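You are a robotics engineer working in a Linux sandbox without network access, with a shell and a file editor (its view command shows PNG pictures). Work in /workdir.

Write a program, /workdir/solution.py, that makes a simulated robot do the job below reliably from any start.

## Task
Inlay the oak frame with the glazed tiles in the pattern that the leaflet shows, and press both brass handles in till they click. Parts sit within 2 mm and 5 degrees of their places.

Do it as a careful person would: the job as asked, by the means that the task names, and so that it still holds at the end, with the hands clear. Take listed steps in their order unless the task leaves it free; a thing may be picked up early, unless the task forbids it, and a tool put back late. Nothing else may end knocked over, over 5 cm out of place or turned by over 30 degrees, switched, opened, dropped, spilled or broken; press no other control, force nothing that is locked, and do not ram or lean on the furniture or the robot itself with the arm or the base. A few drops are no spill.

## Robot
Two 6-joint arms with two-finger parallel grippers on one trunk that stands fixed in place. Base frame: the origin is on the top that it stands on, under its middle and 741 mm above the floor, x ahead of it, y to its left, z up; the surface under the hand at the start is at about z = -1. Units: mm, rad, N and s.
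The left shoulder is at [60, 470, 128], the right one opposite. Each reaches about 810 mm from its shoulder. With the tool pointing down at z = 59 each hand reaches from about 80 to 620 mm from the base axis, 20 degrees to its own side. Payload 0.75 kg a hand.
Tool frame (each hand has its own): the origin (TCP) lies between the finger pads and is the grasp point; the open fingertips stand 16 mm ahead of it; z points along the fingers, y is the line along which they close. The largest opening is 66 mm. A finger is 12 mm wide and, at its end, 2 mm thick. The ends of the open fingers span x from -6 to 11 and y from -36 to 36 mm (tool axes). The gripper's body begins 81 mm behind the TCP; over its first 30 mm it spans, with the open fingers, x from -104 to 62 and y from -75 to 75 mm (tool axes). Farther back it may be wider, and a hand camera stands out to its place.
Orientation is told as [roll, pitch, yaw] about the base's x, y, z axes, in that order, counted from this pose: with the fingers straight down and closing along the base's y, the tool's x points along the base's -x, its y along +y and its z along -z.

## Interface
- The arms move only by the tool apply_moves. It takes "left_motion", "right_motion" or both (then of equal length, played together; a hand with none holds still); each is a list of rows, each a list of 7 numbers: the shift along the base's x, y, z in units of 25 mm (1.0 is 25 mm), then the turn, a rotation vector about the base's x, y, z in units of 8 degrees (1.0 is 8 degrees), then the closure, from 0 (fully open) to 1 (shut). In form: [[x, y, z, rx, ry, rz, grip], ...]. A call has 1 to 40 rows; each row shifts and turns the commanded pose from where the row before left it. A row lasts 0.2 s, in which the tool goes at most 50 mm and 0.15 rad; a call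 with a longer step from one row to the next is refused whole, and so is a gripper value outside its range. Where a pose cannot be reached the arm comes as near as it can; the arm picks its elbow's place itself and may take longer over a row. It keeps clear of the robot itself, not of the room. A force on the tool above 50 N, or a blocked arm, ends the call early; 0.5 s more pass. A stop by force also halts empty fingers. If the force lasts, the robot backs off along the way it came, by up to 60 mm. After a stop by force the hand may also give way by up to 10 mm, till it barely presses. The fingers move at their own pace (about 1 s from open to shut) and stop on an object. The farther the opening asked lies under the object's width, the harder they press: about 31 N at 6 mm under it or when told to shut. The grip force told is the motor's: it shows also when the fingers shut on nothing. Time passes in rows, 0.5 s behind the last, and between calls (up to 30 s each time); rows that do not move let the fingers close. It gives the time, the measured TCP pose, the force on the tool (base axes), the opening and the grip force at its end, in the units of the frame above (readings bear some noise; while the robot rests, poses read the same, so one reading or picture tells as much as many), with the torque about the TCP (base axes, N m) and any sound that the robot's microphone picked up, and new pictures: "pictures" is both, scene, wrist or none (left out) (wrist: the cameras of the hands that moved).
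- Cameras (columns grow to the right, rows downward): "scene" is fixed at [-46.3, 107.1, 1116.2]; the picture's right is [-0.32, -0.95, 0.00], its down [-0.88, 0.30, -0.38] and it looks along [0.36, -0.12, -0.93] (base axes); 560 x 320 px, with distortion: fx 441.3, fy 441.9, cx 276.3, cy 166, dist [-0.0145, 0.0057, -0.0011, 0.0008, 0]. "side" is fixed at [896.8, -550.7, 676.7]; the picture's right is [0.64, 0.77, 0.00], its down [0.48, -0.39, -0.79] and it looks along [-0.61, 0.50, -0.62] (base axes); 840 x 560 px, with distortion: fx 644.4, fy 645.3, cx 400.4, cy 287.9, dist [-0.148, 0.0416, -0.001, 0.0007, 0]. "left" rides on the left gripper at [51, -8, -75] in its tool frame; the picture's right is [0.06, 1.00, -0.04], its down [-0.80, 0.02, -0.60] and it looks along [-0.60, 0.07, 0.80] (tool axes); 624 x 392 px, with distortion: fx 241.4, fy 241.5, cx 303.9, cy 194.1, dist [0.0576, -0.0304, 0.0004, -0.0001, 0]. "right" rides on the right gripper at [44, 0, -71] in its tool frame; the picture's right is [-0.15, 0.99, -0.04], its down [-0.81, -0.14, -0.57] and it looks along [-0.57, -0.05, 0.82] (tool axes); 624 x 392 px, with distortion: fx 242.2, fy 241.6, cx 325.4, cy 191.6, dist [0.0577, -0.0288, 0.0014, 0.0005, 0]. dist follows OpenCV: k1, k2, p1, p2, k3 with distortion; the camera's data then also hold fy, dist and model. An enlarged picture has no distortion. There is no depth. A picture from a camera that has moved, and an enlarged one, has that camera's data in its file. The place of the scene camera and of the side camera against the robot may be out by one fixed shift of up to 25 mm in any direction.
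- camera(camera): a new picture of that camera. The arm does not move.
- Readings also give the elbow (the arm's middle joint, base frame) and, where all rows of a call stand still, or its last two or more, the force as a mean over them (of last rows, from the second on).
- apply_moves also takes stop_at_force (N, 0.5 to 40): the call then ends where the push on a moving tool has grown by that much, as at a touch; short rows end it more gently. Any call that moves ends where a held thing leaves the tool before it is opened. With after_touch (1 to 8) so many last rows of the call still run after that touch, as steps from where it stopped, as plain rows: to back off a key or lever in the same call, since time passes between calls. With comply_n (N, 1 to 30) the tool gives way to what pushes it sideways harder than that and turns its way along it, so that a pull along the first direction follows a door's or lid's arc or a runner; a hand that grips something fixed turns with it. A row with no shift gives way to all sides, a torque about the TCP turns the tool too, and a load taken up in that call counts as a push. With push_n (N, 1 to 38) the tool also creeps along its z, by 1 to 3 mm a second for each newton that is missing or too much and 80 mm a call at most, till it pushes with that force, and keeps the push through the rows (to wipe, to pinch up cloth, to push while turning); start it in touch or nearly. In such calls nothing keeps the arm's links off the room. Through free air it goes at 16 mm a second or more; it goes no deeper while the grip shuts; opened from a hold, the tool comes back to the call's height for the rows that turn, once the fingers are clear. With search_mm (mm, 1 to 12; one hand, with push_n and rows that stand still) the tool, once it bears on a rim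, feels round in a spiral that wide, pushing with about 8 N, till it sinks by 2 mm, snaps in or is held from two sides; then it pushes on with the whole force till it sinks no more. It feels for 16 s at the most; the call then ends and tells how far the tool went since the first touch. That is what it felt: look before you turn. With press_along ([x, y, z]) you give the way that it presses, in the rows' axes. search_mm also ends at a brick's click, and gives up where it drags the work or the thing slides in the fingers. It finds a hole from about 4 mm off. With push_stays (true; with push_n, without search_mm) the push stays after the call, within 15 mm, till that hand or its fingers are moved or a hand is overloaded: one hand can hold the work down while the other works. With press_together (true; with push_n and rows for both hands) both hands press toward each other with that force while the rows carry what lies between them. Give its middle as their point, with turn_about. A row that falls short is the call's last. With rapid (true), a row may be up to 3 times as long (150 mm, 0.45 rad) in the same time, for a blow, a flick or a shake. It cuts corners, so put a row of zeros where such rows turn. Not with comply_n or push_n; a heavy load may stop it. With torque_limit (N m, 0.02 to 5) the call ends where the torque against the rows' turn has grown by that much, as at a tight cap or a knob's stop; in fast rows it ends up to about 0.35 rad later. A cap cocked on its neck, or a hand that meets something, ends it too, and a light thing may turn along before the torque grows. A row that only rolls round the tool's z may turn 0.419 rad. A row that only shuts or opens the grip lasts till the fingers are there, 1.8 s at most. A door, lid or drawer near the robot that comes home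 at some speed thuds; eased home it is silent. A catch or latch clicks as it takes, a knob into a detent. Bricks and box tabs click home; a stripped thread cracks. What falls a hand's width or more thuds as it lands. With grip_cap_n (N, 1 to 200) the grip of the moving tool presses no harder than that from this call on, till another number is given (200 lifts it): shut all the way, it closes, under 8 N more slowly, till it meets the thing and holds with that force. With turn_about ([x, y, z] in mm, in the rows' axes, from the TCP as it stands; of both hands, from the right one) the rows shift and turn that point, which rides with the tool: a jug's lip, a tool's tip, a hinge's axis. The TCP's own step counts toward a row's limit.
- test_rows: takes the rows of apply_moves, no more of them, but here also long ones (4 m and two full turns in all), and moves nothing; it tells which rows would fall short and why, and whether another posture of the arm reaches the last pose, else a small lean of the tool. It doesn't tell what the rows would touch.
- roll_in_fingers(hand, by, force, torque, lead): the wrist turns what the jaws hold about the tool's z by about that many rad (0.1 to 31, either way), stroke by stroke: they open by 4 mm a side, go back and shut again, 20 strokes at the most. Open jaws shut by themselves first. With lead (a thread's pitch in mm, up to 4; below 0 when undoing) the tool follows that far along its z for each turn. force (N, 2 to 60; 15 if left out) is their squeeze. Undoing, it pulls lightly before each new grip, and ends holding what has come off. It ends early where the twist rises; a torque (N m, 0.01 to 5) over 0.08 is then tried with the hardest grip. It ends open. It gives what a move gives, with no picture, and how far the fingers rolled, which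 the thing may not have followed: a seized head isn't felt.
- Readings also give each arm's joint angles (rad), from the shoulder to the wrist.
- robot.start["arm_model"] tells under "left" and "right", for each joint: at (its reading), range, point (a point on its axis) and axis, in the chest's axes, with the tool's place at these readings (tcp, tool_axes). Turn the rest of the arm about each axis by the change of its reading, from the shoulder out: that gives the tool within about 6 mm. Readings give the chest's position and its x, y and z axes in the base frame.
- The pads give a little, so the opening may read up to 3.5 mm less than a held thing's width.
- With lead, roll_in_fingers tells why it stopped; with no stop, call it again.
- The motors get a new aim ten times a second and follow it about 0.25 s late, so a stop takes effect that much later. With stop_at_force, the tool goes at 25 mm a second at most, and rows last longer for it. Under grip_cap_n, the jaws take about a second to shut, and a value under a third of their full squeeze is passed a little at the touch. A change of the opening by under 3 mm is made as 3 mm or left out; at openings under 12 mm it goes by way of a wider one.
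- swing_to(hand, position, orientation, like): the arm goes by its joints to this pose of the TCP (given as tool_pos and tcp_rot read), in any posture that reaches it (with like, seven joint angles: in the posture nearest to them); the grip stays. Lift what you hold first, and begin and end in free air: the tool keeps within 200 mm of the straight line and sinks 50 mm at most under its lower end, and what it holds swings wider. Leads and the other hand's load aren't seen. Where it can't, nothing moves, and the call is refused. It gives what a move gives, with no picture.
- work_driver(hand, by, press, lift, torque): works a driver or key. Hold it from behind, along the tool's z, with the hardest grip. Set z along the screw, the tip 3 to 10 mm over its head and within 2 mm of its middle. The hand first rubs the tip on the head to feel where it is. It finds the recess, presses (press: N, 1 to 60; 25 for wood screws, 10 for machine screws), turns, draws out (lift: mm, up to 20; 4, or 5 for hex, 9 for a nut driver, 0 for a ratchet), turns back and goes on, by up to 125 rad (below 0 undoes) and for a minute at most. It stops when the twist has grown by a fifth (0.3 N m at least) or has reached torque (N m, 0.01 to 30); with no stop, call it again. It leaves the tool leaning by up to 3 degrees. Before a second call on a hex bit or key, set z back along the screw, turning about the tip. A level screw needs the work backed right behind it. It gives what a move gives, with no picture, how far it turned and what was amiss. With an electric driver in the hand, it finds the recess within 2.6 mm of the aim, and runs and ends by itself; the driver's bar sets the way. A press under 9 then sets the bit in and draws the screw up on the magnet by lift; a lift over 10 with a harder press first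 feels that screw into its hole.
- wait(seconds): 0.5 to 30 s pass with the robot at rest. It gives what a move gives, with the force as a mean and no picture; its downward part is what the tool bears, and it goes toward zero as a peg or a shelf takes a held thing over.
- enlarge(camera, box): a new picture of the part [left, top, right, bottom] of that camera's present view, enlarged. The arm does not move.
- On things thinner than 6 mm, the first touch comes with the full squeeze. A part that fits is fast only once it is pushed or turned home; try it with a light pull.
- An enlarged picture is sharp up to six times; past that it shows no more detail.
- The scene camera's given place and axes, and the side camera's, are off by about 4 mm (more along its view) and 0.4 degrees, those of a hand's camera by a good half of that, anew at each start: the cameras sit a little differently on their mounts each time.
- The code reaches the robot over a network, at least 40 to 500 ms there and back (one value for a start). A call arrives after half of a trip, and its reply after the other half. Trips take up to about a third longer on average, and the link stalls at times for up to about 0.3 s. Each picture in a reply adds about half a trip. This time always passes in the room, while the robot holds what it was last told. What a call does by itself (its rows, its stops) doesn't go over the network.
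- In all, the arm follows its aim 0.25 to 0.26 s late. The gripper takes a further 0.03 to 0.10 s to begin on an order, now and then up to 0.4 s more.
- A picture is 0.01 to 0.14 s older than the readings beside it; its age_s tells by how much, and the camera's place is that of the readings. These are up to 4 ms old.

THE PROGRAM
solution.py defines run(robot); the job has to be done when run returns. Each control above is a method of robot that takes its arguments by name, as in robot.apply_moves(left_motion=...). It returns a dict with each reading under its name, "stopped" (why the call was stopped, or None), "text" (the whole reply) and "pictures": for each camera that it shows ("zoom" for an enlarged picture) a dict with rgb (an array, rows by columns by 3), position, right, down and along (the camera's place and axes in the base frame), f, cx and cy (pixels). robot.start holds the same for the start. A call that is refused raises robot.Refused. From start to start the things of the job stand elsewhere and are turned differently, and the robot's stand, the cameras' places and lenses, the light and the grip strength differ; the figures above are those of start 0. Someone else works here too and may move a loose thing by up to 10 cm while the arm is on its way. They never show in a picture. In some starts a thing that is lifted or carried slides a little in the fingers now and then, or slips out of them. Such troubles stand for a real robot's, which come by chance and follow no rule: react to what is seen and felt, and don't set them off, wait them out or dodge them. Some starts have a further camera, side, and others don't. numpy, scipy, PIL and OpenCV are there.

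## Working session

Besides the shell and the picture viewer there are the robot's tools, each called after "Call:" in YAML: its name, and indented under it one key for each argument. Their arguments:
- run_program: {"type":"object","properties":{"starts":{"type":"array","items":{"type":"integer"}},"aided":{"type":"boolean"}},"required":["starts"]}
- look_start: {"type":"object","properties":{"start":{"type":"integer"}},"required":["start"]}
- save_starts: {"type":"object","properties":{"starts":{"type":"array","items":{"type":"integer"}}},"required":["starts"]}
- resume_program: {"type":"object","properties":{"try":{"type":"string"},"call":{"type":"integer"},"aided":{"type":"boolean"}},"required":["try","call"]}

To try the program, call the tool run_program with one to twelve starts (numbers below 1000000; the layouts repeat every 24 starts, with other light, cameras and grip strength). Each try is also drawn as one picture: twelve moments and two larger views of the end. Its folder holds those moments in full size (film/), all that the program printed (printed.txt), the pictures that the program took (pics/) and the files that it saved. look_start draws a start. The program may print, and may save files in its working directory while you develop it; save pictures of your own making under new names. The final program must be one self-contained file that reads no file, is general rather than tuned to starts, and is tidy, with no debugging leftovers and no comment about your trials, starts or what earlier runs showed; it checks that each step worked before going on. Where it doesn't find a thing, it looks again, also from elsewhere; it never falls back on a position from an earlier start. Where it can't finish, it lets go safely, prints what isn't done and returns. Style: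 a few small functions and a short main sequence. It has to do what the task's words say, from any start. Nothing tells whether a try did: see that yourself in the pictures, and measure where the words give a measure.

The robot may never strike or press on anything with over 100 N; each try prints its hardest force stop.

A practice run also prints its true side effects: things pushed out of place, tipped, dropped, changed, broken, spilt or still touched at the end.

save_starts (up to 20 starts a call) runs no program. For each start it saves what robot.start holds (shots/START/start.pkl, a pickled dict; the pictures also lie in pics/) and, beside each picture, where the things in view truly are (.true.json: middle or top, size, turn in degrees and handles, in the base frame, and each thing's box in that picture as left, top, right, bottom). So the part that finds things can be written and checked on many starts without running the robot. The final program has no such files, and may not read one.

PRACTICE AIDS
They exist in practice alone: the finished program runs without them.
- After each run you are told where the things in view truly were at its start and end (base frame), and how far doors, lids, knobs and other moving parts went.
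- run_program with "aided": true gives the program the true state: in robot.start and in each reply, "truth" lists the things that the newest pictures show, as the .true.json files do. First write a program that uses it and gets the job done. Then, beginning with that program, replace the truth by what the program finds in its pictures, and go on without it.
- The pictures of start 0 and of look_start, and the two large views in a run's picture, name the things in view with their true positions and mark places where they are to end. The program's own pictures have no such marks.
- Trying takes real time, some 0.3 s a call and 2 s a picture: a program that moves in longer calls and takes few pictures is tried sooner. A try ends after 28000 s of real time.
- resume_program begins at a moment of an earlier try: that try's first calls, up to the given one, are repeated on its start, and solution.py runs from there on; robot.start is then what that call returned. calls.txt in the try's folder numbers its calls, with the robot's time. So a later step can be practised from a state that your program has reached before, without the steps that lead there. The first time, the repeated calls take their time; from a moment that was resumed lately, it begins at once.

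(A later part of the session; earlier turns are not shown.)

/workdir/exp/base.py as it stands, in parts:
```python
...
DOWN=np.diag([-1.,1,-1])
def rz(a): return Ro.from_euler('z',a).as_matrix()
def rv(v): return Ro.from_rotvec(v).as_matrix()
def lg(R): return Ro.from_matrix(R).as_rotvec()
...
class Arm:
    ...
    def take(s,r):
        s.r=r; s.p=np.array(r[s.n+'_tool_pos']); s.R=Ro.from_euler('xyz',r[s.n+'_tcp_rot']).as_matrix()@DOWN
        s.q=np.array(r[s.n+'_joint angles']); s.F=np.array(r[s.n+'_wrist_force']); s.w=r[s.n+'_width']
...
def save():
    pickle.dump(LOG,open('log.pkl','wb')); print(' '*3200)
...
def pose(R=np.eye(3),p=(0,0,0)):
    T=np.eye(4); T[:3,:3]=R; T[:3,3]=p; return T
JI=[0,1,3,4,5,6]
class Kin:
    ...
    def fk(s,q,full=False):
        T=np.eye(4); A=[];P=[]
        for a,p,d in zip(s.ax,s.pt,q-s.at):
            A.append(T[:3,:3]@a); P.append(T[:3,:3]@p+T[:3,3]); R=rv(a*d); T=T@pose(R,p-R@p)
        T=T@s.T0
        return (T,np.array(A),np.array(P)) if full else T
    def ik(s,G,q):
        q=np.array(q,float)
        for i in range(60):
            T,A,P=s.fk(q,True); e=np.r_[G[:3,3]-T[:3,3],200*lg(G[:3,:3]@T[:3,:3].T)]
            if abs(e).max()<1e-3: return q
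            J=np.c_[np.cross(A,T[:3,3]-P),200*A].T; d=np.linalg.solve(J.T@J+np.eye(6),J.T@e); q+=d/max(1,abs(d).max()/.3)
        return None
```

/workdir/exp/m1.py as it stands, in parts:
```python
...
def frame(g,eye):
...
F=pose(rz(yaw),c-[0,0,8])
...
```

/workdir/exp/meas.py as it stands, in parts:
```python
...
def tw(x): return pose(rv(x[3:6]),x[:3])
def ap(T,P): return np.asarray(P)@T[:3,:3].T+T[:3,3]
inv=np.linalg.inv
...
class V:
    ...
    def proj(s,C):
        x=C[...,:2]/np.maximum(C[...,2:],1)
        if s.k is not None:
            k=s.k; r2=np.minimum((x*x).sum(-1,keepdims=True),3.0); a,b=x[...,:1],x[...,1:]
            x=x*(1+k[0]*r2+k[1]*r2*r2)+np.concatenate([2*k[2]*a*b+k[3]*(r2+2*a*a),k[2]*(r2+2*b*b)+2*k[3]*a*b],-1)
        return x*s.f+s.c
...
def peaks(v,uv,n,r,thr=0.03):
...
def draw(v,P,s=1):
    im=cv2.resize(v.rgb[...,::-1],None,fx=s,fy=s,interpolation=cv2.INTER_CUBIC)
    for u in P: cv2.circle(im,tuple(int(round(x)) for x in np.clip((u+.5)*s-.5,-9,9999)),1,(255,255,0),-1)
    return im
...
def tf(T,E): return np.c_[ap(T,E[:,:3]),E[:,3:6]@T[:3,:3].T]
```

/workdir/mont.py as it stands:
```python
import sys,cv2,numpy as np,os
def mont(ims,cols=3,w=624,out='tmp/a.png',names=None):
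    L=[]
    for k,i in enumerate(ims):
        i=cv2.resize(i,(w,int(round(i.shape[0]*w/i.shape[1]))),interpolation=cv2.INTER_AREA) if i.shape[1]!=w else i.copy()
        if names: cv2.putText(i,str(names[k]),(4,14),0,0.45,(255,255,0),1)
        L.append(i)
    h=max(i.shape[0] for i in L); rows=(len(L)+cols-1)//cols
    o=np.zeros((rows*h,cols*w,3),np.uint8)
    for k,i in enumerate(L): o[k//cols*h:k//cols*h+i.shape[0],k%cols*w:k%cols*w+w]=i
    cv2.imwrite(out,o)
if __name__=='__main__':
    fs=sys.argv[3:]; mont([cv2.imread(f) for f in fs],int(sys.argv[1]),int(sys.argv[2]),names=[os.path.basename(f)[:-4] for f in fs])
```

```bash
cd /workdir; ls -la runs/*/log.pkl; cat runs/008*/printed.txt runs/009*/printed.txt | sed 's/  */ /g'
```

```text
-rw-r--r-- 1 agent agent    899368 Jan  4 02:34 runs/005_start0/log.pkl
-rw-r--r-- 1 agent agent  20844924 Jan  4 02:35 runs/006_start0/log.pkl
-rw-r--r-- 1 agent agent  12510837 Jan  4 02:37 runs/007_start12/log.pkl
-rw-r--r-- 1 agent agent 281520339 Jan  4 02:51 runs/008_start0/log.pkl
-rw-r--r-- 1 agent agent 281521664 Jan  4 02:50 runs/008_start20/log.pkl
 
 cat: 'runs/009*/printed.txt': No such file or directory
```

```bash
cd /workdir; cat > exp/cal.py <<'E'
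import sys; sys.path[:0]=['exp','.']
from m1 import *
from base import Kin,JI,DOWN
G=np.array([76,113.1,75.1,146.9,88.9,8.8,1.0,3.5,133,35,3.35,9.5])
def maps(v,nb=12):
    gx,gy=cv2.Sobel(v.im,5,1,0)/8,cv2.Sobel(v.im,5,0,1)/8
    xx,yy,xy=(gx*gx).sum(2),(gy*gy).sum(2),(gx*gy).sum(2); M=[]
    for a in np.arange(nb)*np.pi/nb:
        c,s=np.cos(a),np.sin(a); n=np.sqrt(abs(xx*c*c+yy*s*s+2*xy*c*s)); t=np.sqrt(abs(xx+yy-n*n))
        m=np.tanh(np.maximum(n-2*t-.01,0)/.05).astype(np.float32); m=cv2.GaussianBlur(cv2.dilate(m,np.ones((3,3))),(0,0),1.5)
        if hasattr(v,'mask'): m[~v.mask]=.15
        m[[0,-1]]=.15; m[:,[0,-1]]=.15; M.append(m)
    return np.array(M)
def search(v,T,Ns,M=None,sub=4):
    M=maps(v) if M is None else M; E,vis=frame(G,inv(T)[:3,3]); E=tf(T,E[vis][::sub]); E=E[E[:,2]>30]
    t=v.proj(E[:,:3]+E[:,3:])-v.proj(E[:,:3]); b=np.round(np.arctan2(-t[:,0],t[:,1])/np.pi*12).astype(int)%12
    u=np.round(v.proj(E[:,:3]@Ns[:,:3,:3].transpose(0,2,1)+Ns[:,None,:3,3])).astype(int)
    s=M[b,np.clip(u[...,1],0,M.shape[1]-1),np.clip(u[...,0],0,M.shape[2]-1)].mean(1)
    return Ns[s.argmax()]@T,s.max()
def rots(a,b,c): return np.array([pose(rv(np.radians([x,y,z]))) for x in a for y in b for z in c])
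def fit(v,T,ranges):
    for r in ranges:
        E,vis=frame(G,inv(T)[:3,3]); E=tf(T,E[vis]); uv=v.proj(E[:,:3]); H,W=v.rgb.shape[:2]
        k=(uv[:,0]>4)&(uv[:,1]>4)&(uv[:,0]<W-5)&(uv[:,1]<H-5)&(E[:,2]>30); E,uv=E[k],uv[k]
        if hasattr(v,'mask'): k=v.mask[uv[:,1].astype(int),uv[:,0].astype(int)]; E,uv=E[k],uv[k]
        if len(E)<20: return T,0,0
        t=v.proj(E[:,:3]+.05*E[:,3:6])-uv; t/=np.linalg.norm(t,axis=1)[:,None]; n=np.c_[t[:,1],-t[:,0]]
        d,ok=peaks(v,uv,n,r); X=E[:,:3]
        g=np.c_[n,-(n*X[:,:2]).sum(1)/X[:,2]]*v.f[0]/X[:,2:]; J=np.c_[g,np.cross(X,g)]; dx=np.zeros(6)
        for it in range(10):
            w=ok/(1+((d-J@dx)/max(.4,r/5,r*.6**it))**2); dx=np.linalg.solve((J.T*w)@J+np.diag([.1]*3+[300]*3),(J.T*w)@d)
        T=tw(dx)@T
    return T,(ok&(abs(d-J@dx)<.8)).mean(),len(E)
def fmask(v,Ttool,w=66):
    m=np.ones(v.rgb.shape[:2],np.uint8); C=inv(v.T)@Ttool
    for s in(-1,1):
        P=np.array([[x,s*(w/2+y),z] for z,xs,ys in((19,(-9,13),(-3,6)),(-45,(-30,32),(-2,32))) for x in xs for y in ys],float)
        cv2.fillConvexPoly(m,cv2.convexHull(v.proj(ap(C,P)).astype(np.int32)),0)
    return m>0
if __name__=='__main__':
  for run in sys.argv[1:]:
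    L=pickle.load(open(f'runs/{run}/log.pkl','rb')); st=[l for l in L if l['tag']=='start'][0]['r']
    zm=max(t['foot_top_z'][0] for t in st['truth'])
    v=V([l for l in L if l['tag']=='frame'][0]['r']['pictures']['zoom']); M=maps(v); N=rots(np.arange(-4,4,.12),np.arange(-5,5,.12),[0])
    T,s=max((search(v,inv(v.T)@pose(rz(np.pi/2+a),(330,0,20)),N,M) for a in np.arange(-.2,.2,.02)),key=lambda x:x[1])
    T,q,n=fit(v,T,[6,4,3,2,1.5]); F=v.T@T; print(F.round(2),s,q); F=pose(rz(np.arctan2(F[1,0],F[0,0])),[*F[:2,3],zm+10])
    N1=rots(np.arange(-9,9.1,.7),np.arange(-9,9.1,.7),np.arange(-7,7.1,1.4)); N2=rots(*[np.arange(-1.5,1.6,.3)]*2,[0]); out=[]; ims=[]; D=None
    for a,b in zip(L,L[1:]):
        if b['tag']!='pic': continue
        v=V(b['r']['pictures']['zoom']); Tt=pose(a['R'],a['p']); v.mask=fmask(v,Tt)
        if a['tag']=='pose':
            M=maps(v); c=[fit(v,search(v,inv(v.T)@pose(p=d)@F,N1,M)[0],[8,6,4,3,2,2,1.5]) for d in[(0,0,0),(0,0,12),(12,0,5),(-12,0,5),(0,12,5),(0,-12,5)]]
            T,q,n=max(c,key=lambda c:c[1])
        else:
            T,q,n=fit(v,search(v,inv(v.T)@D,N2)[0],[4,3,2,2,1.5])
        D=v.T@T
        out.append(dict(tag=a['tag'],arm=a['arm'],qc=a['qc'],q=a['q'],Tt=Tt,Tc=v.T,T=T,qual=q,n=n,F=a['F']))
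        if a['tag']=='pose': ims.append(draw(v,v.proj(ap(T,(lambda e:e[0][e[1],:3])(frame(G,inv(T)[:3,3]))))))
    print(np.round([o['qual'] for o in out if o['tag']=='pose'],2)); print(np.percentile([o['qual'] for o in out if o['tag']!='pose'],[0,10,50]))
    st={k:v for k,v in st.items() if k!='pictures'}
    pickle.dump((out,F,st),open(f'tmp/{run}.pkl','wb')); mont(ims[3::15])
E
export OMP_NUM_THREADS=1; (time python3 exp/cal.py 008_start0) & (python3 exp/cal.py 008_start20); wait
```

```text
[[  0.02  -1.    -0.   300.73]
 [  1.     0.02  -0.01  48.85]
 [  0.01  -0.     1.     7.43]
 [  0.     0.     0.     1.  ]] 0.90692997 0.9536340852130326
[0.95 0.92 0.97 0.94 0.94 0.82 0.96 0.98 0.97 0.93 0.98 0.9  0.94 0.91 0.93 0.92 0.94 0.91 0.88 0.92 0.96 0.86 0.93 0.93 0.9  0.87 0.93 0.89 0.89 0.97 0.83 0.92 0.82 0.38 0.92 0.9  0.92 0.87 0.89
 0.93 0.86 0.87 0.9  0.95 0.72 0.92 0.91 0.92 0.97 0.98 0.92 0.93 0.88 0.94 0.97 0.95 0.92 0.94 0.9  0.96 0.91 0.97 0.93 0.9  0.94 0.94 0.97 0.96 0.94 0.96 0.95 0.97 0.89 0.96 0.86 0.89 0.87 0.92
 0.8  0.9  0.89 0.96 0.85 0.93 0.95 0.86 0.93 0.91 0.89 0.8 ]
[0.67576792 0.73007064 0.77236141]
[[  0.03  -1.    -0.01 325.28]
 [  1.     0.03  -0.01  45.5 ]
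 [  0.01  -0.01   1.    12.51]
 [  0.     0.     0.     1.  ]] 0.9285973 0.9582132564841499
[0.88 0.96 0.93 0.93 0.92 0.81 0.99 0.98 0.99 0.95 0.96 0.95 0.97 0.92 0.97 0.95 0.93 0.92 0.95 0.9  0.98 0.91 0.93 0.89 0.88 0.88 0.98 0.87 0.87 0.97 0.88 0.97 0.38 0.87 0.96 0.9  0.94 0.9  0.94
 0.97 0.88 0.96 0.93 0.95 0.69 0.92 0.85 0.94 0.95 0.93 0.94 0.93 0.92 0.92 0.98 0.96 0.9  0.92 0.91 0.97 0.93 0.94 0.97 0.92 0.94 0.95 0.95 0.97 0.95 0.98 0.98 0.99 0.88 0.93 0.93 0.88 0.9  0.94
 0.89 0.95 0.91 0.95 0.89 0.93 0.96 0.92 0.94 0.95 0.94 0.76]
[0.62406015 0.65915049 0.73650699]
real	1m29.728s
user	1m25.731s
sys	0m2.847s
```

View /workdir/tmp/a.png

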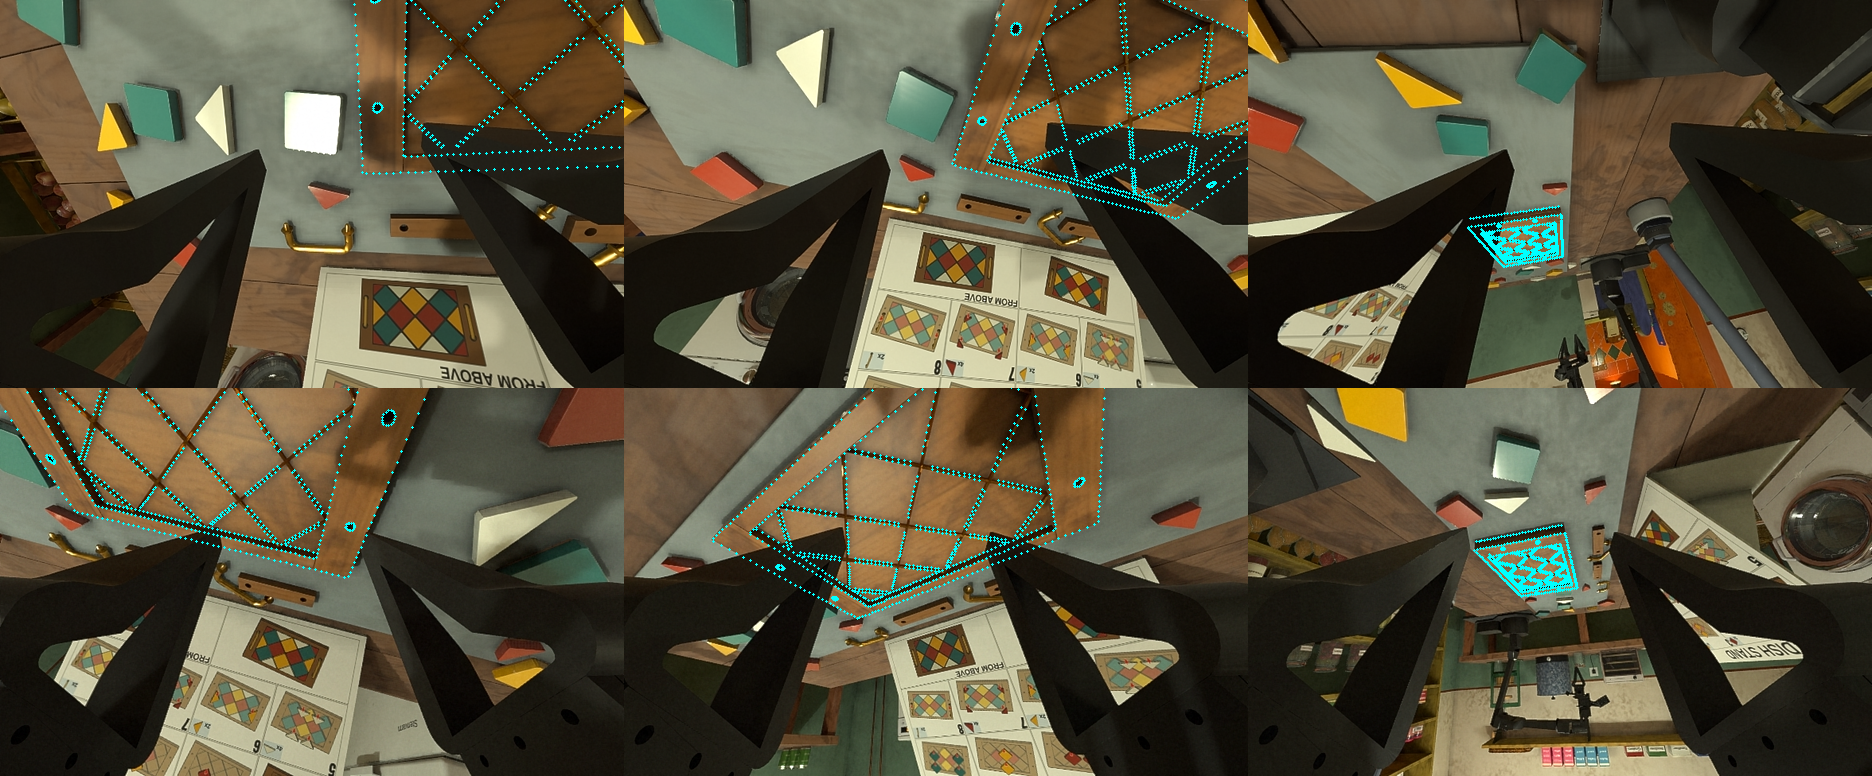

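```bash
cd /workdir; python3 -c "import matplotlib; print(matplotlib.__version__)"; cat > exp/an1.py <<'E'
import sys; sys.path[:0]=['exp','.']
from meas import *
from base import Kin,JI,DOWN
for run in ('008_start0','008_start20'):
    out,F,st=pickle.load(open(f'tmp/{run}.pkl','rb'))
    if run=='008_start0': F=pose(rz(np.arctan2(.99935,.0359)),(317.3,38.2,21))
    for arm in('right','left'):
        K=Kin(st,arm); O=[o for o in out if o['arm']==arm]
        Mt=np.mean([inv(o['Tt'])@o['Tc'] for o in O],0); Mt[:3,:3]=Ro.from_matrix(Mt[:3,:3]).as_matrix()
        print(run,arm,'mount',Mt[:3,3].round(2),np.std([(inv(o['Tt'])@o['Tc'])[:3,3] for o in O],0).round(2),'fk',np.mean([K.fk(o['q'][JI])[:3,3]-o['Tt'][:3,3] for o in O],0).round(2),np.std([K.fk(o['q'][JI])[:3,3]-o['Tt'][:3,3] for o in O],0).round(2))
        for o in O:
            o['qr']=K.ik(o['Tt'],o['q'][JI]); o['qcam']=K.ik(o['Tc']@inv(Mt),o['q'][JI])
        print('cam q - read q',np.degrees(np.std([o['qcam']-o['qr'] for o in O],0)).round(3))
        P=[o for o in O if o['tag']=='pose' and o['qual']>.6][:30]
        def res(x):
            r=[]
            for o in P:
                E=K.fk(o['qr']+x[:6])@Mt@tw(x[6:12]); W=F@pose(rz(x[15]),x[12:15])@inv(o['T'])
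                r+=[*(E[:3,3]-W[:3,3]),*(200*lg(E[:3,:3]@W[:3,:3].T))]
            return np.r_[r,x[6:9]/2,x[9:12]*200,x[12:16]*([1,1,1,300] if run=='008_start0' else [.03,.03,1,100])]
        s=least_squares(res,np.zeros(16)); x=s.x
        print('off',np.degrees(x[:6]).round(2),'mount',x[6:9].round(1),np.degrees(x[9:12]).round(2),'F',x[12:].round(3),'rms',s.fun[:-10].reshape(-1,6).std(0).round(2))
        for o in O: o['qt']=K.ik(F@pose(rz(x[15]),x[12:15])@inv(o['T'])@inv(Mt@tw(x[6:12])),o['qr'])
        pickle.dump(O,open(f'tmp/{run}_{arm}.pkl','wb'))
        if run=='008_start0' and arm=='right':
            for o in O:
                if o['tag']=='pose' and o['qual']>.6: print(np.degrees(o['qr']).round(),np.degrees(o['qt']-o['qr']).round(2),np.degrees(o['qr']-o['qc']).round(2))
E
python3 exp/an1.py
```

```text
008_start0 right mount [ 45.03   0.42 -71.54] [0.18 0.21 0.22] fk [ 0.01 -0.1  -0.17] [0.24 0.22 0.33]
cam q - read q [0.028 0.049 0.084 0.048 0.075 0.066]
off [ 0.67 -0.12  0.27 -1.07 -1.63  4.23] mount [-1.3  0.8  3.4] [-0.26  0.04  0.05] F [ 0.631 -1.321  0.862  0.006] rms [0.62 0.5  0.52 0.45 0.74 0.28]
[ 55.  17.  93.  -5.  76. -89.] [ 0.67  0.03  0.   -1.18 -1.46  4.21] [-0.55  0.06 -0.07  1.11  1.36 -0.6 ]
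[57. 15. 92. -0. 73.  9.] [ 0.76 -0.09  0.21 -1.17 -1.61  4.47] [-0.09  0.74  0.53 -0.14 -0.32 -0.16]
[64. 25. 66. -0. 89. 45.] [ 0.68 -0.27  0.52 -1.04 -1.89  4.3 ] [-0.   -0.21  0.8  -0.45 -0.14 -0.26]
[ 48.  40.  48.   4. 112.  45.] [ 0.5   0.38 -0.51 -0.8  -0.92  4.09] [ 0.23 -0.49  1.2  -0.85 -0.68 -0.06]
[ 61.  36.  53.   1.  94. -57.] [ 0.61 -0.12  0.22 -0.99 -1.62  3.96] [-0.26  2.08 -0.39  0.81  1.    0.31]
[64. 18. 84. -1. 79. 91.] [ 0.65 -0.03  0.06 -1.02 -1.37  4.23] [ 0.36  1.69 -0.82 -1.02  1.15  0.63]
[ 56.  35.  48.   8. 102.  -3.] [ 0.58 -0.17  0.37 -0.88 -1.62  4.09] [ 0.02 -0.24  0.89  0.13 -0.43  0.51]
[ 58.  11.  89.   1.  81. -60.] [ 0.71  0.01 -0.02 -1.08 -1.28  4.21] [-0.7   1.47 -0.81  1.19  1.1  -0.39]
[ 65.  32.  53.   1.  97. -74.] [ 0.63 -0.3   0.51 -1.02 -1.79  4.17] [-0.48  0.58 -0.55  0.87  1.15  0.06]
[ 65.  25.  71.  -1.  72. -45.] [ 0.7  -0.21  0.4  -1.09 -1.76  4.23] [-0.61  1.66 -0.45  1.39  0.66 -1.05]
[ 60.  17.  79.   1.  86. -96.] [ 0.9  -0.21  0.37 -1.33 -1.67  4.57] [-0.19  2.04 -1.42  0.78  1.47  0.  ]
[50. 17. 80. -0. 83. 53.] [ 0.77  0.11 -0.2  -1.15 -1.1   4.4 ] [ 0.41 -0.17  0.43 -0.36  0.11  0.27]
[ 61.  47.  27.  -8. 107.  70.] [ 0.57 -0.58  1.08 -0.92 -2.08  4.25] [ 0.2   0.33  0.11 -0.33  0.23 -0.03]
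[ 59.  37.  56.  -1.  89. 102.] [ 0.57  0.01  0.06 -0.93 -1.44  4.19] [ 0.52  1.98 -0.52 -1.17  0.73  0.41]
[ 61.  16.  89.   1.  76. -47.] [ 0.7   0.02 -0.03 -1.04 -1.32  4.24] [-0.36  0.98  0.1   0.67  0.36 -0.27]
[55. 18. 76. -8. 79. 37.] [ 0.77 -0.36  0.77 -1.29 -2.12  4.51] [ 0.37 -0.2   0.82 -0.22 -0.28  0.13]
[55. 39. 54. -1. 88. 88.] [ 0.52 -0.53  0.95 -0.83 -2.16  4.31] [ 0.62  0.31  0.12 -1.12  0.46  0.29]
[59. 38. 55. -0. 89. 16.] [ 0.82 -0.32  0.67 -1.39 -1.97  4.47] [-0.01  1.35  0.74 -0.02 -0.35  0.17]
[55. 15. 83. -5. 82. 31.] [ 0.95 -0.5   1.09 -1.52 -2.39  4.73] [ 0.3   1.27 -0.21 -0.02  0.2  -0.04]
[65. 26. 74. -0. 80. 38.] [ 0.65 -0.15  0.39 -1.11 -1.84  4.19] [ 0.17 -0.53  1.18 -0.38 -0.21  0.11]
[ 49.  24.  70.   1.  89. -53.] [ 0.65  0.09 -0.16 -0.98 -1.23  4.22] [-0.01  1.56  0.23  0.6   0.34  0.33]
[ 62.  28.  76. -16.  78.  13.] [ 0.73 -0.15  0.53 -1.33 -1.82  4.47] [-0.09 -0.58  0.37  0.25 -0.24 -0.02]
[ 54.  18.  88.   1.  75. -56.] [ 0.81 -0.1   0.16 -1.25 -1.46  4.35] [-0.32  1.44 -0.54  0.92  0.71 -0.47]
[ 53.  33.  63.   1.  85. -72.] [ 0.77 -0.17  0.37 -1.22 -1.74  4.31] [-0.11 -0.01  0.38  0.84  0.5  -0.03]
[ 57.  33.  67.  12.  93. -76.] [ 0.58 -0.27  0.56 -0.8  -1.73  4.11] [-0.36  1.77 -1.09  0.39  0.83  0.3 ]
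[54. 20. 80. -0. 81. 40.] [ 0.78 -0.15  0.32 -1.28 -1.66  4.35] [ 0.39  1.06  0.22 -0.36 -0.09  0.23]
[56.  7. 93. -0. 81. 29.] [ 0.76 -0.29  0.57 -1.11 -1.85  4.27] [-0.09  0.91 -0.36 -0.1   0.09  0.48]
[ 58.  13. 102.   3.  47.  -1.] [ 0.7  -0.01  0.12 -1.17 -1.66  4.28] [-0.1  -0.62  0.3  -0.06  0.25  0.29]
[ 55.  29.  72.   1.  81. -83.] [ 0.65 -0.04  0.17 -1.03 -1.54  4.17] [-0.06  0.2  -0.14  0.82  0.94  0.29]
[ 54.  39.  40.   1. 101. -22.] [ 0.4  -0.16  0.48 -0.63 -1.73  3.98] [-0.05 -0.31  1.08  0.63 -0.46  0.16]
[  1. -22. 130.  20.  72. -93.] [ 0.91 -0.26  0.31 -1.14 -1.68  4.46] [-0.15  0.58 -0.89  0.27  1.7   0.46]
[ 30. -31. 130.  21.  70. -60.] [ 0.84 -0.03  0.09 -1.16 -1.62  4.43] [-0.69  0.21  0.19  0.77  1.44 -0.45]
[ -15.  -30.  129.   21.   96. -118.] [ 1.24 -0.73  0.73 -0.97 -2.05  4.62] [ 0.03  0.73 -1.01  0.45  1.26  0.61]
[ 34. -33. 129.  21.  74. -64.] [ 0.59  0.15  0.24 -0.82 -1.81  3.97] [-0.67  0.25  0.07  0.9   1.37 -0.71]
[ 12. -29. 134.  24.  76. -95.] [ 1.3   0.23  0.26 -0.97 -2.16  4.53] [-0.5  -0.22 -0.72  0.44  1.46 -0.11]
[ 28. -21. 130.  27.  77. -67.] [ 0.92 -0.06  0.31 -0.95 -1.93  4.31] [-0.47 -0.44  0.33  0.15  0.81 -0.01]
[  -2.    8.   89.   22.   91. -109.] [ 0.69 -0.1   0.29 -1.09 -1.67  4.02] [-0.21  0.13  0.05  0.51  1.39  0.63]
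[ 21. -30. 136.  24.  70. -81.] [ 1.43 -0.36  0.47 -1.23 -2.07  5.06] [-1.01  0.18 -0.57  0.59  1.63 -0.71]
[ 33. -29. 128.  19.  59. -74.] [ 0.73 -0.02  0.05 -1.19 -1.69  4.36] [-0.66 -0.32  0.31  1.12  1.53 -0.71]
[  1. -20. 128.  25.  71. -91.] [ 0.88 -0.13  0.15 -1.17 -1.62  4.42] [-0.24 -0.69 -0.17  0.48  0.83  0.09]
[ 15. -23. 126.  24.  80. -96.] [ 1.06 -0.13  0.35 -1.02 -1.86  4.35] [-0.85  0.53 -0.02  0.74  1.21  0.06]
[  17.    6.  104.   32.   70. -107.] [ 0.73 -0.08 -0.1  -1.09 -1.58  4.33] [-0.22  0.07  0.03 -0.09  1.75  0.67]
[ 19. -26. 130.  24.  78. -94.] [ 1.    0.02  0.36 -1.01 -1.9   4.35] [-0.63  0.66 -0.8   0.8   1.17 -0.32]
[ 58.  25.  83.   1.  72. -11.] [ 0.73  0.32 -0.5  -1.24 -0.82  4.21] [-0.07 -0.74  1.4   0.57 -0.15 -0.08]
008_start0 left mount [ 51.72  -6.34 -75.61] [0.17 0.18 0.18] fk [-0.12 -0.08 -0.09] [0.31 0.25 0.26]
cam q - read q [0.032 0.041 0.07  0.046 0.067 0.06 ]
off [-0.91 -0.43  0.38  2.37 -0.02 -1.39] mount [-0.2  1.7  1.6] [-0.41  0.13  0.08] F [-0.327  0.234  0.104  0.002] rms [0.5  0.38 0.29 0.34 0.47 0.35]
008_start20 right mount [ 47.86  -0.02 -69.78] [0.15 0.17 0.16] fk [-0.04 -0.02 -0.06] [0.28 0.24 0.29]
cam q - read q [0.027 0.042 0.072 0.044 0.063 0.059]
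off [ 0.67  0.35 -0.78 -2.75 -2.36 -3.96] mount [ 0.2 -0.3 -3.1] [-0.59  0.18  0.2 ] F [-7.372 -4.542  0.405  0.   ] rms [1.02 0.88 0.59 0.95 0.92 0.32]
008_start20 left mount [ 49.69  -0.74 -70.28] [0.17 0.19 0.16] fk [ 0.15  0.1  -0.09] [0.25 0.24 0.29]
cam q - read q [0.029 0.047 0.075 0.044 0.073 0.055]
off [ 0.43  0.3   0.13 -2.12 -2.42 -0.33] mount [-2.   0.8 -3.7] [-0.36 -0.06 -0.02] F [-1.562 -3.237 -0.247 -0.   ] rms [0.58 0.39 0.53 0.42 0.59 0.42]Traceback (most recent call last):
  File "<string>", line 1, in <module>
    import matplotlib; print(matplotlib.__version__)
    ^^^^^^^^^^^^^^^^^
ModuleNotFoundError: No module named 'matplotlib'
```

```bash
cd /workdir; cat > exp/an2.py <<'E'
import sys; sys.path[:0]=['exp','.']
from meas import *
from base import Kin,JI,DOWN
np.set_printoptions(linewidth=250)
for run,arm in(('008_start0','right'),('008_start20','left')):
    O=pickle.load(open(f'tmp/{run}_{arm}.pkl','rb')); out,F,st=pickle.load(open(f'tmp/{run}.pkl','rb')); K=Kin(st,arm)
    Mt=inv(O[0]['Tt'])@O[0]['Tc']
    for j in range(6):
        R=[o for o in O if o['tag']==f'ramp{j}']
        print(j,' '.join('%3d'%round(1000*(o['q'][JI][j]-o['qc'][j])) for o in R))
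    R=[o for o in O if o['tag'].startswith('ramp')]
    off=np.mean([o['qt']-o['qr'] for o in R],0)
    e=np.array([K.fk(o['qt'])[:3,3]-K.fk(o['qr']+off)[:3,3] for o in R]); print(e.std(0))
    print((e[:48:2].T*10).round().astype(int))
    qq=np.array([o['q'][JI] for o in O]); s=2*np.pi/4096; print('quant',(np.abs((qq/s+.5)%1-.5)*s).max(0).round(5))
E
python3 exp/an2.py; python3 - <<'E'
import cv2,numpy as np
a=cv2.imread('/workdir/runs/006_start0/pics/028_zoom.png'); b=cv2.imread('/workdir/runs/006_start0/pics/017_zoom.png')
c=[a[55:135,10:130],a[170:250,350:470],b[290:370,140:260]]
cv2.imwrite('/workdir/tmp/a.png',np.hstack([cv2.resize(cv2.convertScaleAbs(i,alpha=1.5),None,fx=4.5,fy=4.5,interpolation=cv2.INTER_CUBIC) for i in c]))
E
```

```text
0  -2  -4  -4  -6  -4  -5  -3  -1   1   2   2   4   4   4   5   1   3   2   0  -2  -4  -4  -1  -1
1 -10 -10 -11 -11  -9 -11  -6  -1   4   9  14  19  23  22  22  22  22  18  11   6   1  -4  -9 -12
2   9  12   8   9  12   8  12  16  16  17  19  21  17  19  18  18  15  12   8   6  11   7   6  11
3   4   7   4  -1   6   1   6  11  15  18   9  14  14  15  10  15  15  16  11   6   1   8   3   9
4  -8 -13  -6 -11  -9 -12  -3  -5   0   5   4   4   4   4   3   0   5   4  -2  -7  -5  -5  -5  -5
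5  -5  -7 -12   0  -5  -6  -1   4   2   5   8   6   8   4   1   4   9  -4   2  -3  -3  -8  -4  -4
[0.21651099 0.13120698 0.20287431]
[[ 1  2  0  1  3  1  1 -1  1 -2 -2  3  2  0 -1 -1  1  1 -4  2  2  2  2  0]
 [ 1  1  1 -1 -2 -2  0  0 -2  1  1 -2  1  0 -1 -2 -2  0  2  0  0  2  2  4]
 [ 1  1  1  1 -1  0 -1  0  0 -1 -2  0  2  0 -1  1 -1  1 -1  6  2  2  2  2]]
quant [0.00077 0.00074 0.00074 0.00076 0.00074 0.00075]
0  -3  -4  -2  -4  -6  -6  -4  -2   0   0   0   2   2   1  -1   0   2   2   0  -2  -4  -3  -5  -5
1 -14 -18 -10 -10 -10 -15 -10  -5   0   5  10  15  16  20  16  19  19  22  17  12   7   2  -3  -8
2   5   6   6   9  10   6  14  18  15  19  17  13  15  14   9   8  12  10   6   6   5   8  10   6
3   7   2   6   1   5   0   5  10   8  13   9   7  10   8  13  11   9  14   9   3  -1   3   0   2
4  -6  -1  -6   0  -5  -8  -2   5  -2   3  -6  -1  -1   2   3   5   6   4  -2  -7  -5 -10  -8  -5
5 -11 -16 -17 -17 -13 -15 -10  -5  -9  -4  -2  -6  -9  -4  -6  -8  -3  -7 -12 -17 -20 -15 -20  -7
[0.13537354 0.13407114 0.14846876]
[[-2  0 -1  1  4 -3 -1  0  1  0  0  1 -2  1  3  1  2  2  0  0  1 -2 -1 -2]
 [ 0  0 -1 -1  2 -1  0  1 -1  1  0 -1  0 -1  1  1 -1 -1 -1 -2 -1  0  0 -1]
 [ 0 -1 -1 -2 -2  1 -1  1  2  1  1  1 -5 -2 -2 -2  0  0  3  0  1  2 -1  0]]
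quant [0.00076 0.00074 0.00076 0.00074 0.00076 0.00076]
```

View /workdir/tmp/a.png

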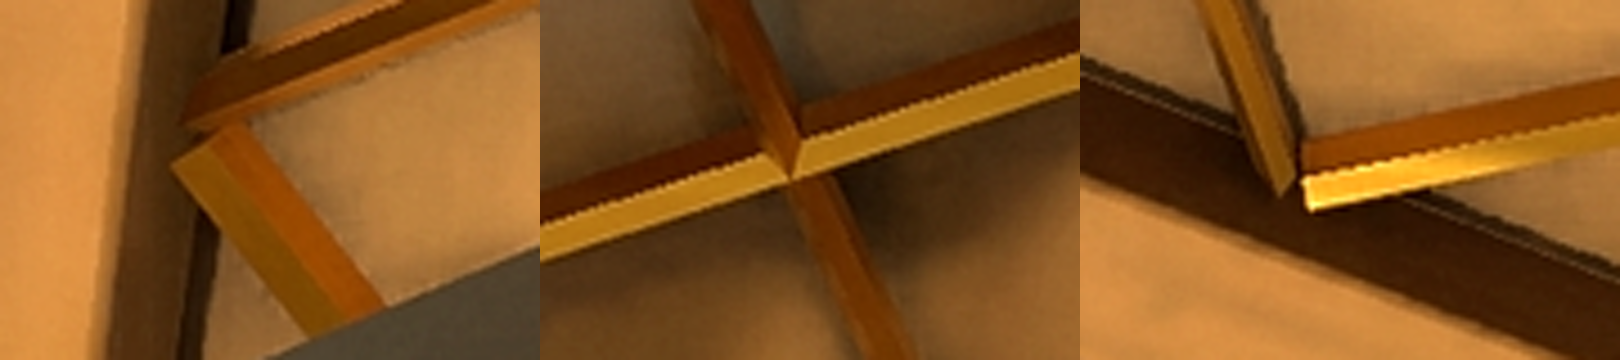

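```bash
cd /workdir; cat > exp/an3.py <<'E'
import sys; sys.path[:0]=['exp','.']
from meas import *
from base import Kin,JI,DOWN
np.set_printoptions(linewidth=250)
for run in('008_start0','008_start20'):
  for arm in('right','left'):
    O=pickle.load(open(f'tmp/{run}_{arm}.pkl','rb')); out,F,st=pickle.load(open(f'tmp/{run}.pkl','rb')); K=Kin(st,arm)
    R0=Ro.from_euler('xyz',st[arm+'_tcp_rot']).as_matrix()@DOWN; dR=R0.T@DOWN
    P=[o for o in O if o['tag']=='pose']
    def data(x):
        qc=np.array([K.ik(pose(p=x[:3])@K.fk(o['qc'])@pose(dR@rv(x[3:6]/200)),o['qc']) for o in P]); qr=np.array([o['q'][JI] for o in P])
        ld=[]
        for q in qr:
            T,A,Pt=K.fk(q,True); cm=[(Pt[1]+Pt[2])/2,(Pt[2]+Pt[4])/2,Pt[5]]; ms=[.8,.75,.75]
            ld.append([sum(m*np.cross(c-Pt[j],[0,0,-9.81e-3])@A[j] for m,c in list(zip(ms,cm))[[0,0,1,2,2,2][j]:]) for j in range(6)])
        return (qr-qc)[1:]*1000,np.diff(qc,axis=0),np.array(ld)[1:]
    def res(x,pr=False):
        e,d,ld=data(x); r=[]
        for j in range(6):
            k=keep[:,j]; s=np.sign(d[k,j]); A=np.c_[s,s*0+1] if j not in(1,2,4) else np.c_[s,ld[k,j],s*abs(ld[k,j])]
            c=np.linalg.lstsq(A,e[k,j],rcond=None)[0]; r.append(e[k,j]-A@c)
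            if pr: print(j,c.round(1),r[-1].std().round(1),'load',ld[:,j].min().round(1),ld[:,j].max().round(1))
        return np.concatenate(r)
    keep=abs(data(np.zeros(6))[1])>.05
    s=least_squares(res,np.zeros(6),diff_step=None,x_scale=1,jac=lambda x:np.array([(res(x+d)-res(x))/.1 for d in np.eye(6)*.1]).T,max_nfev=4); print(run,arm,s.x.round(1),st[arm+'_tool_pos'],st[arm+'_tcp_rot']); res(s.x,True)
R=[o for o in O if o['tag'] in('ramp5','ramp4')]
print((np.array([o['q'][JI]-R[0]['q'][JI] for o in R]).T*1000).round().astype(int))
E
python3 exp/an3.py
```

```text
008_start0 right [-0.8  0.3  5.4 -0.  -0.4  2.9] [376.2, -404.6, 253.7] [-0.005, 0.012, 0.002]
0 [-3.1  0.2] 2.4 load 0.0 0.0
1 [-4.9  3.  -1.5] 2.4 load 1.3 8.0
2 [-33.1   2.4   7.7] 3.3 load 3.1 3.6
3 [-3.7 -2.5] 2.7 load -0.4 0.2
4 [ -3.4   0.4 -12.3] 2.9 load -0.3 0.3
5 [ -3.8 -14. ] 3.2 load 0.0 0.0
008_start0 left [ 1.6 -1.9  6.2  0.1 -0.4 -0. ] [395.9, 470.8, 248.2] [-0.002, 0.014, 0.002]
0 [-1.9 -1.3] 3.7 load 0.0 0.0
1 [-1.   2.1 -1.9] 4.3 load 0.7 8.1
2 [ 8.2  3.8 -4.9] 6.1 load 3.1 3.6
3 [-4.3  0.2] 2.6 load -0.3 0.2
4 [-4.3  6.   9.2] 7.8 load -0.1 0.3
5 [-3.5 -4.5] 5.9 load 0.0 0.0
008_start20 right [-0.1 -1.2  4.7 -0.7  0.6  3.3] [376.5, -419.5, 251.0] [0.0, 0.015, 0.002]
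0 [-2.9  1.4] 3.2 load 0.0 0.0
1 [-5.6  3.4 -1.5] 2.8 load 1.3 8.0
2 [-6.8  1.3 -0.6] 4.8 load 3.0 3.6
3 [-3.3 -0.6] 2.2 load -0.4 0.2
4 [-3.3 15.5 19.6] 3.8 load -0.3 0.3
5 [ -4.2 -14.9] 4.0 load 0.0 0.0
008_start20 left [ 0.1 -1.2  6.4 -0.5 -0.5  0. ] [395.6, 469.3, 246.3] [0.004, 0.016, -0.002]
0 [-1.9 -0.9] 3.7 load 0.0 0.0
1 [-4.   3.  -1.7] 4.2 load 0.7 8.0
2 [-16.8   1.6   2.8] 5.9 load 3.1 3.6
3 [-4.2  0.4] 2.9 load -0.3 0.2
4 [ -2.9 -20.8 -37.7] 5.3 load -0.1 0.3
5 [-4.5 -5.5] 5.5 load 0.0 0.0
[[  0   0   0   0   0   0   0   0   0   0   0   0   0   0   0   0   0   0   0   0   0   0   0   0   0   0   0   0   0   0   0   0   0   0   0   0   0   0   0   0   0   0   0  -1  -1  -1  -1  -1]
 [  0   0   0   0   0   0   0   0   0   0   0   0   0   0   0   0   0   0   0   0   0   0   0   0   0   0   0   0   0   0   0   0   0   0   0   0   0   0   0   0   0   0   0   0   0   0   0   0]
 [  0   0   0   0   0   0   0  -2  -2  -2   5   5   5   5   5   5   5   5   5   5   5   5   5   5   5   5   5   5   5   2   2   2   2   2   2   2   2   2   2   2   2   2   2   2   2   2   2   2]
 [  0   1   1   5   5   5   5   1   1   3   3   3   3   3   3   3   3   3   3   5   3   3   3   3   3   3   3   5   1   3   3   3   3   3   1   1   3   3   3   5   5   5   5   5   5   7   7   3]
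 [  0  10  10  21  21  23  24  26  14  14   0   0  -5  -7 -11 -14 -18 -25 -26 -26 -19 -19 -12  -4  -4  -4  -2   0   0   2   2   2   2   2   0   0   0   0   0   0   0   0   0   0   0   0   0  -2]
 [  0   0   0   0   0   0   0   0   0   0  -2  -2  -2  -2  -2  -2  -2  -2  -2  -2  -2  -2  -2  -2   3   3   7  12  21  24  24  24  15  15  12   3  -5  -5 -12 -19 -19 -28 -28 -28 -26 -16 -16   2]]
```

```bash
cd /workdir; cat exp/base.py > solution.py; cat >> solution.py <<'E'
np.set_printoptions(linewidth=250,suppress=True)
def run(robot):
    a=Arm(robot,'right'); K=Kin(robot.start,a.n); rng=np.random.default_rng(0)
    r=robot.swing_to(hand='right',position=[320,-50,90],orientation=[0,0,1.0]); a.take(r); a.cp=np.array([320,-50,90.]); a.cR=rz(1.)@DOWN; a.show('swing')
    st=dict(c=K.ik(pose(a.cR,a.cp),a.q[JI]))
    def send(cs,**kw):
        rows=[]; T0=K.fk(st['c'])
        for c in cs:
            T=K.fk(c); rows.append([*map(float,(T[:3,3]-T0[:3,3])/25),*map(float,np.degrees(lg(T[:3,:3]@T0[:3,:3].T))/8),0]); T0=T
        a.take(robot.apply_moves(right_motion=rows,**kw)); st['c']=cs[-1].copy()
        s=2*np.pi/4096; st['q']=np.round(a.q[JI]/s)*s
        return st['q']-st['c']
    def show(n,E): print(n); print((np.array(E).T*1000).round().astype(int))
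    c0=st['c'].copy()
    show('tiny',[send([c0+1e-5*(-1)**k]) for k in range(14)])
    show('small',[send([c0+5e-4*(-1)**k]) for k in range(14)])
    for name,n,hold in(('step',1,0),('step+hold',1,2),('ramp',6,0)):
        E=[]
        for k in range(16):
            c=c0+.03*(-1)**k*np.array([.5,1,-.7,1,1,1]); E.append(send(list(np.linspace(st['c'],c,n+1)[1:])+[c]*hold))
        show(name,E[::2]+E[1::2])
    E=[]
    for k in range(10):
        E.append(send([c0+np.array([.008,.03,.015,.015,.015,.015])*(-1)**(i+k)*(1-i/7) for i in range(8)]))
    show('degauss',E)
    E=[]
    for k in range(8):
        T=K.fk(c0); a.take(robot.swing_to(hand='right',position=[320,-50,90],orientation=[0,0,1.0])); E.append(a.q[JI]-c0); print(a.r['t'],end=' ')
    show('swing',E)
    save()
E
```

```text
(no output)
```

Call:
run_program:
  starts: [0]
  aided: true

```text
start 0: the program ran to its end; ended at 119 s after 95 calls; force stops 0; side effects: none; picture: runs/009_start0/film.png
truly, at the start (base frame, mm): red square tile middle [490.0, -364.0, 17.0], turned -142.0 degrees; red square tile middle [261.0, 276.0, 17.0], turned -76.0 degrees; yellow square tile middle [521.0, 436.0, 17.0], turned -16.0 degrees; yellow square tile middle [274.0, 429.0, 17.0], turned 138.0 degrees; teal square tile middle [219.0, -390.0, 17.0], turned 144.0 degrees; teal square tile middle [354.0, -154.0, 17.0], turned 78.0 degrees; teal square tile middle [324.0, -320.0, 17.0], turned 164.0 degrees; teal square tile middle [376.0, 334.0, 17.0], turned -32.0 degrees; white large triangle tile middle [339.0, -253.0, 17.0], turned 167.0 degrees; white large triangle tile middle [349.0, 485.0, 17.0], turned -16.0 degrees; white large triangle tile middle [340.0, 271.0, 17.0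], turned 165.0 degrees; white large triangle tile middle [198.0, 411.0, 5.0], turned 94.0 degrees; yellow large triangle tile middle [423.0, -447.0, 8.0], turned 125.0 degrees; yellow large triangle tile middle [342.0, -380.0, 17.0], turned -44.0 degrees; red small triangle tile middle [418.0, -147.0, 17.0], turned 117.0 degrees; red small triangle tile middle [478.0, 390.0, 17.0], turned 17.0 degrees
truly, at the end (base frame, mm): red square tile middle [490.0, -364.0, 17.0], turned -142.0 degrees; red square tile middle [261.0, 276.0, 17.0], turned -76.0 degrees; yellow square tile middle [521.0, 436.0, 17.0], turned -16.0 degrees; yellow square tile middle [274.0, 429.0, 17.0], turned 138.0 degrees; teal square tile middle [219.0, -390.0, 17.0], turned 144.0 degrees; teal square tile middle [354.0, -154.0, 17.0], turned 78.0 degrees; teal square tile middle [324.0, -320.0, 17.0], turned 164.0 degrees; teal square tile middle [376.0, 334.0, 17.0], turned -32.0 degrees; white large triangle tile middle [339.0, -253.0, 17.0], turned 167.0 degrees; white large triangle tile middle [349.0, 485.0, 17.0], turned -16.0 degrees; white large triangle tile middle [340.0, 271.0, 17.0], turned 165.0 degrees; white large triangle tile middle [198.0, 411.0, 5.0], turned 94.0 degrees; yellow large triangle tile middle [423.0, -447.0, 8.0], turned 125.0 degrees; yellow large triangle tile middle [342.0, -380.0, 17.0], turned -44.0 degrees; red small triangle tile middle [418.0, -147.0, 17.0], turned 117.0 degrees; red small triangle tile middle [478.0, 390.0, 17.0], turned 17.0 degrees
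```

```bash
cd /workdir; d=$(ls -d runs/* | tail -1); cat $d/printed.txt | sed 's/ *$//g'
```

```text
swing t 1.7 cmd [320. -50.  90.] err [-4.2 -3.3 -6.9] rot [-1.19  0.69  0.  ] F [-3.3 -4.3  0.3] w 66.1
tiny
[[ 5  5  5  5  5  5  5  5  5  5  5  5  5  5]
 [ 5  5  5  5  5  5  5  6  6  6  6  6  6  6]
 [15 15 15 15 15 15 15 15 15 15 15 15 15 15]
 [-2 -1 -2 -1 -2 -1 -2 -1 -2 -1 -2 -1 -2 -1]
 [ 3  3  3  3  3  3  3  3  3  3  3  3  3  3]
 [ 6  6  6  6  6  6  6  6  6  6  6  6  6  6]]
small
[[ 5  6  5  3  2  3  2  3  2  3  2  3  2  3]
 [ 6  7  7 11 13 14 13 14 13 14 13 14 13 14]
 [15 14 13  5  4  5  4  5  4  5  4  5  4  5]
 [-2 -1 -2  1  0  1  0  1  0  1  0  1  0  1]
 [ 2  3  1  5  4  5  4  5  4  5  4  5  4  5]
 [ 5  6  5  2  1  2 -1  0 -1  0 -1  0 -1  0]]
step
[[  1   1   1   1   4   1   1  -1  -1   0  -3  -1  -1   3   0  -1]
 [  4   4   7   5   5   1   4   7  35  35  35  36  36  38  35  36]
 [ 18  18  10  13  13  24  21  13  -1   2   3  -1  -3  -1   3  -3]
 [ -5  -7  -4  -8  -8  -2  -4  -5   4   4   5   4   5   2  -1   5]
 [ -7  -4  -1  -4  -1 -12 -12  -4  10   7   2   7  10   7  -1   5]
 [ -1  -1   2  -4  -1  -4  -1  -9   2  10   2   5   7   5   7   2]]
step+hold
[[ 1 -1 -1 -1 -1  1  1 -2 -1 -3 -1 -1 -1 -1 -1 -3]
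 [ 4  7  5  5  7  5  5  5 36 36 36 36 38 35 38 30]
 [18 10 15 15 13 15 15 18  2 -4 -3  2 -4  3 -1  6]
 [-4 -2 -2 -5 -2 -5 -8  1  4  2 -1  4  2  4  2 -1]
 [-7 -1 -6 -4 -6 -6 -3 -6  2  7  7  2 10  4  7 -1]
 [-1 -7 -4 -1 -4 -1 -1 -4  5  0  2  0  0  5  7  2]]
ramp
[[-2 -2 -2 -1 -1  1 -4 -2  0  0  3  3  3  3  3  3]
 [ 5  4  5  5  4  2  5  4 38 38 38 36 33 35 38 39]
 [13 15 13 15 13 18 13 18 -4 -3 -4  2  3 -1 -1 -4]
 [-4 -4 -4 -5 -5 -5 -4 -2  5  4  2  4  2  2  4  2]
 [-3 -4 -3 -6 -3 -7 -3 -4 10  8  7  4 -1  5  4 13]
 [-1  2 -1 -1 -1 -1 -4 -1  2  2  2 -1  2  2  0  4]]
degauss
[[-1 -3  2 -4 -1 -4 -3 -1 -3 -3]
 [18 18 23 17 26 14 21 18 21 17]
 [ 6  7  4 10  6  7  3 10  3  6]
 [ 2  0  2  2  3  0  3  2  3  3]
 [ 0  1  4 -3  1 -3  4  0  3  1]
 [-2  1  0 -3 -2 -3 -2 -2 -2 -7]]
112.7 113.6 114.4 115.3 116.1 117.0 117.8 118.7 swing
[[-2 -2 -2 -2 -2 -2 -2 -2]
 [16 16 16 16 16 16 16 16]
 [ 6  6  6  6  6  6  6  6]
 [ 3  3  3  3  3  3  3  3]
 [-1 -1 -1 -1 -1 -1 -1 -1]
 [-6 -6 -6 -6 -6 -6 -6 -6]]
```

Call:
save_starts:
  starts: [24,25,36,44,48,1000,1001,1002,1003,1004,1005,1006]

```text
shots/24: start.pkl, pics/000_scene.true.json, pics/000_right.true.json, pics/000_left.true.json, pics/000_side.true.json
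shots/25: start.pkl, pics/000_scene.true.json, pics/000_right.true.json, pics/000_left.true.json, pics/000_side.true.json
shots/36: start.pkl, pics/000_scene.true.json, pics/000_right.true.json, pics/000_left.true.json, pics/000_side.true.json
shots/44: start.pkl, pics/000_scene.true.json, pics/000_right.true.json, pics/000_left.true.json, pics/000_side.true.json
shots/48: start.pkl, pics/000_scene.true.json, pics/000_right.true.json, pics/000_left.true.json, pics/000_side.true.json
shots/1000: start.pkl, pics/000_scene.true.json, pics/000_right.true.json, pics/000_left.true.json, pics/000_side.true.json
shots/1001: start.pkl, pics/000_scene.true.json, pics/000_right.true.json, pics/000_left.true.json, pics/000_side.true.json
shots/1002: start.pkl, pics/000_scene.true.json, pics/000_right.true.json, pics/000_left.true.json, pics/000_side.true.json
shots/1003: start.pkl, pics/000_scene.true.json, pics/000_right.true.json, pics/000_left.true.json, pics/000_side.true.json
shots/1004: start.pkl, pics/000_scene.true.json, pics/000_right.true.json, pics/000_left.true.json, pics/000_side.true.json
shots/1005: start.pkl, pics/000_scene.true.json, pics/000_right.true.json, pics/000_left.true.json, pics/000_side.true.json
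shots/1006: start.pkl, pics/000_scene.true.json, pics/000_right.true.json, pics/000_left.true.json, pics/000_side.true.json
```

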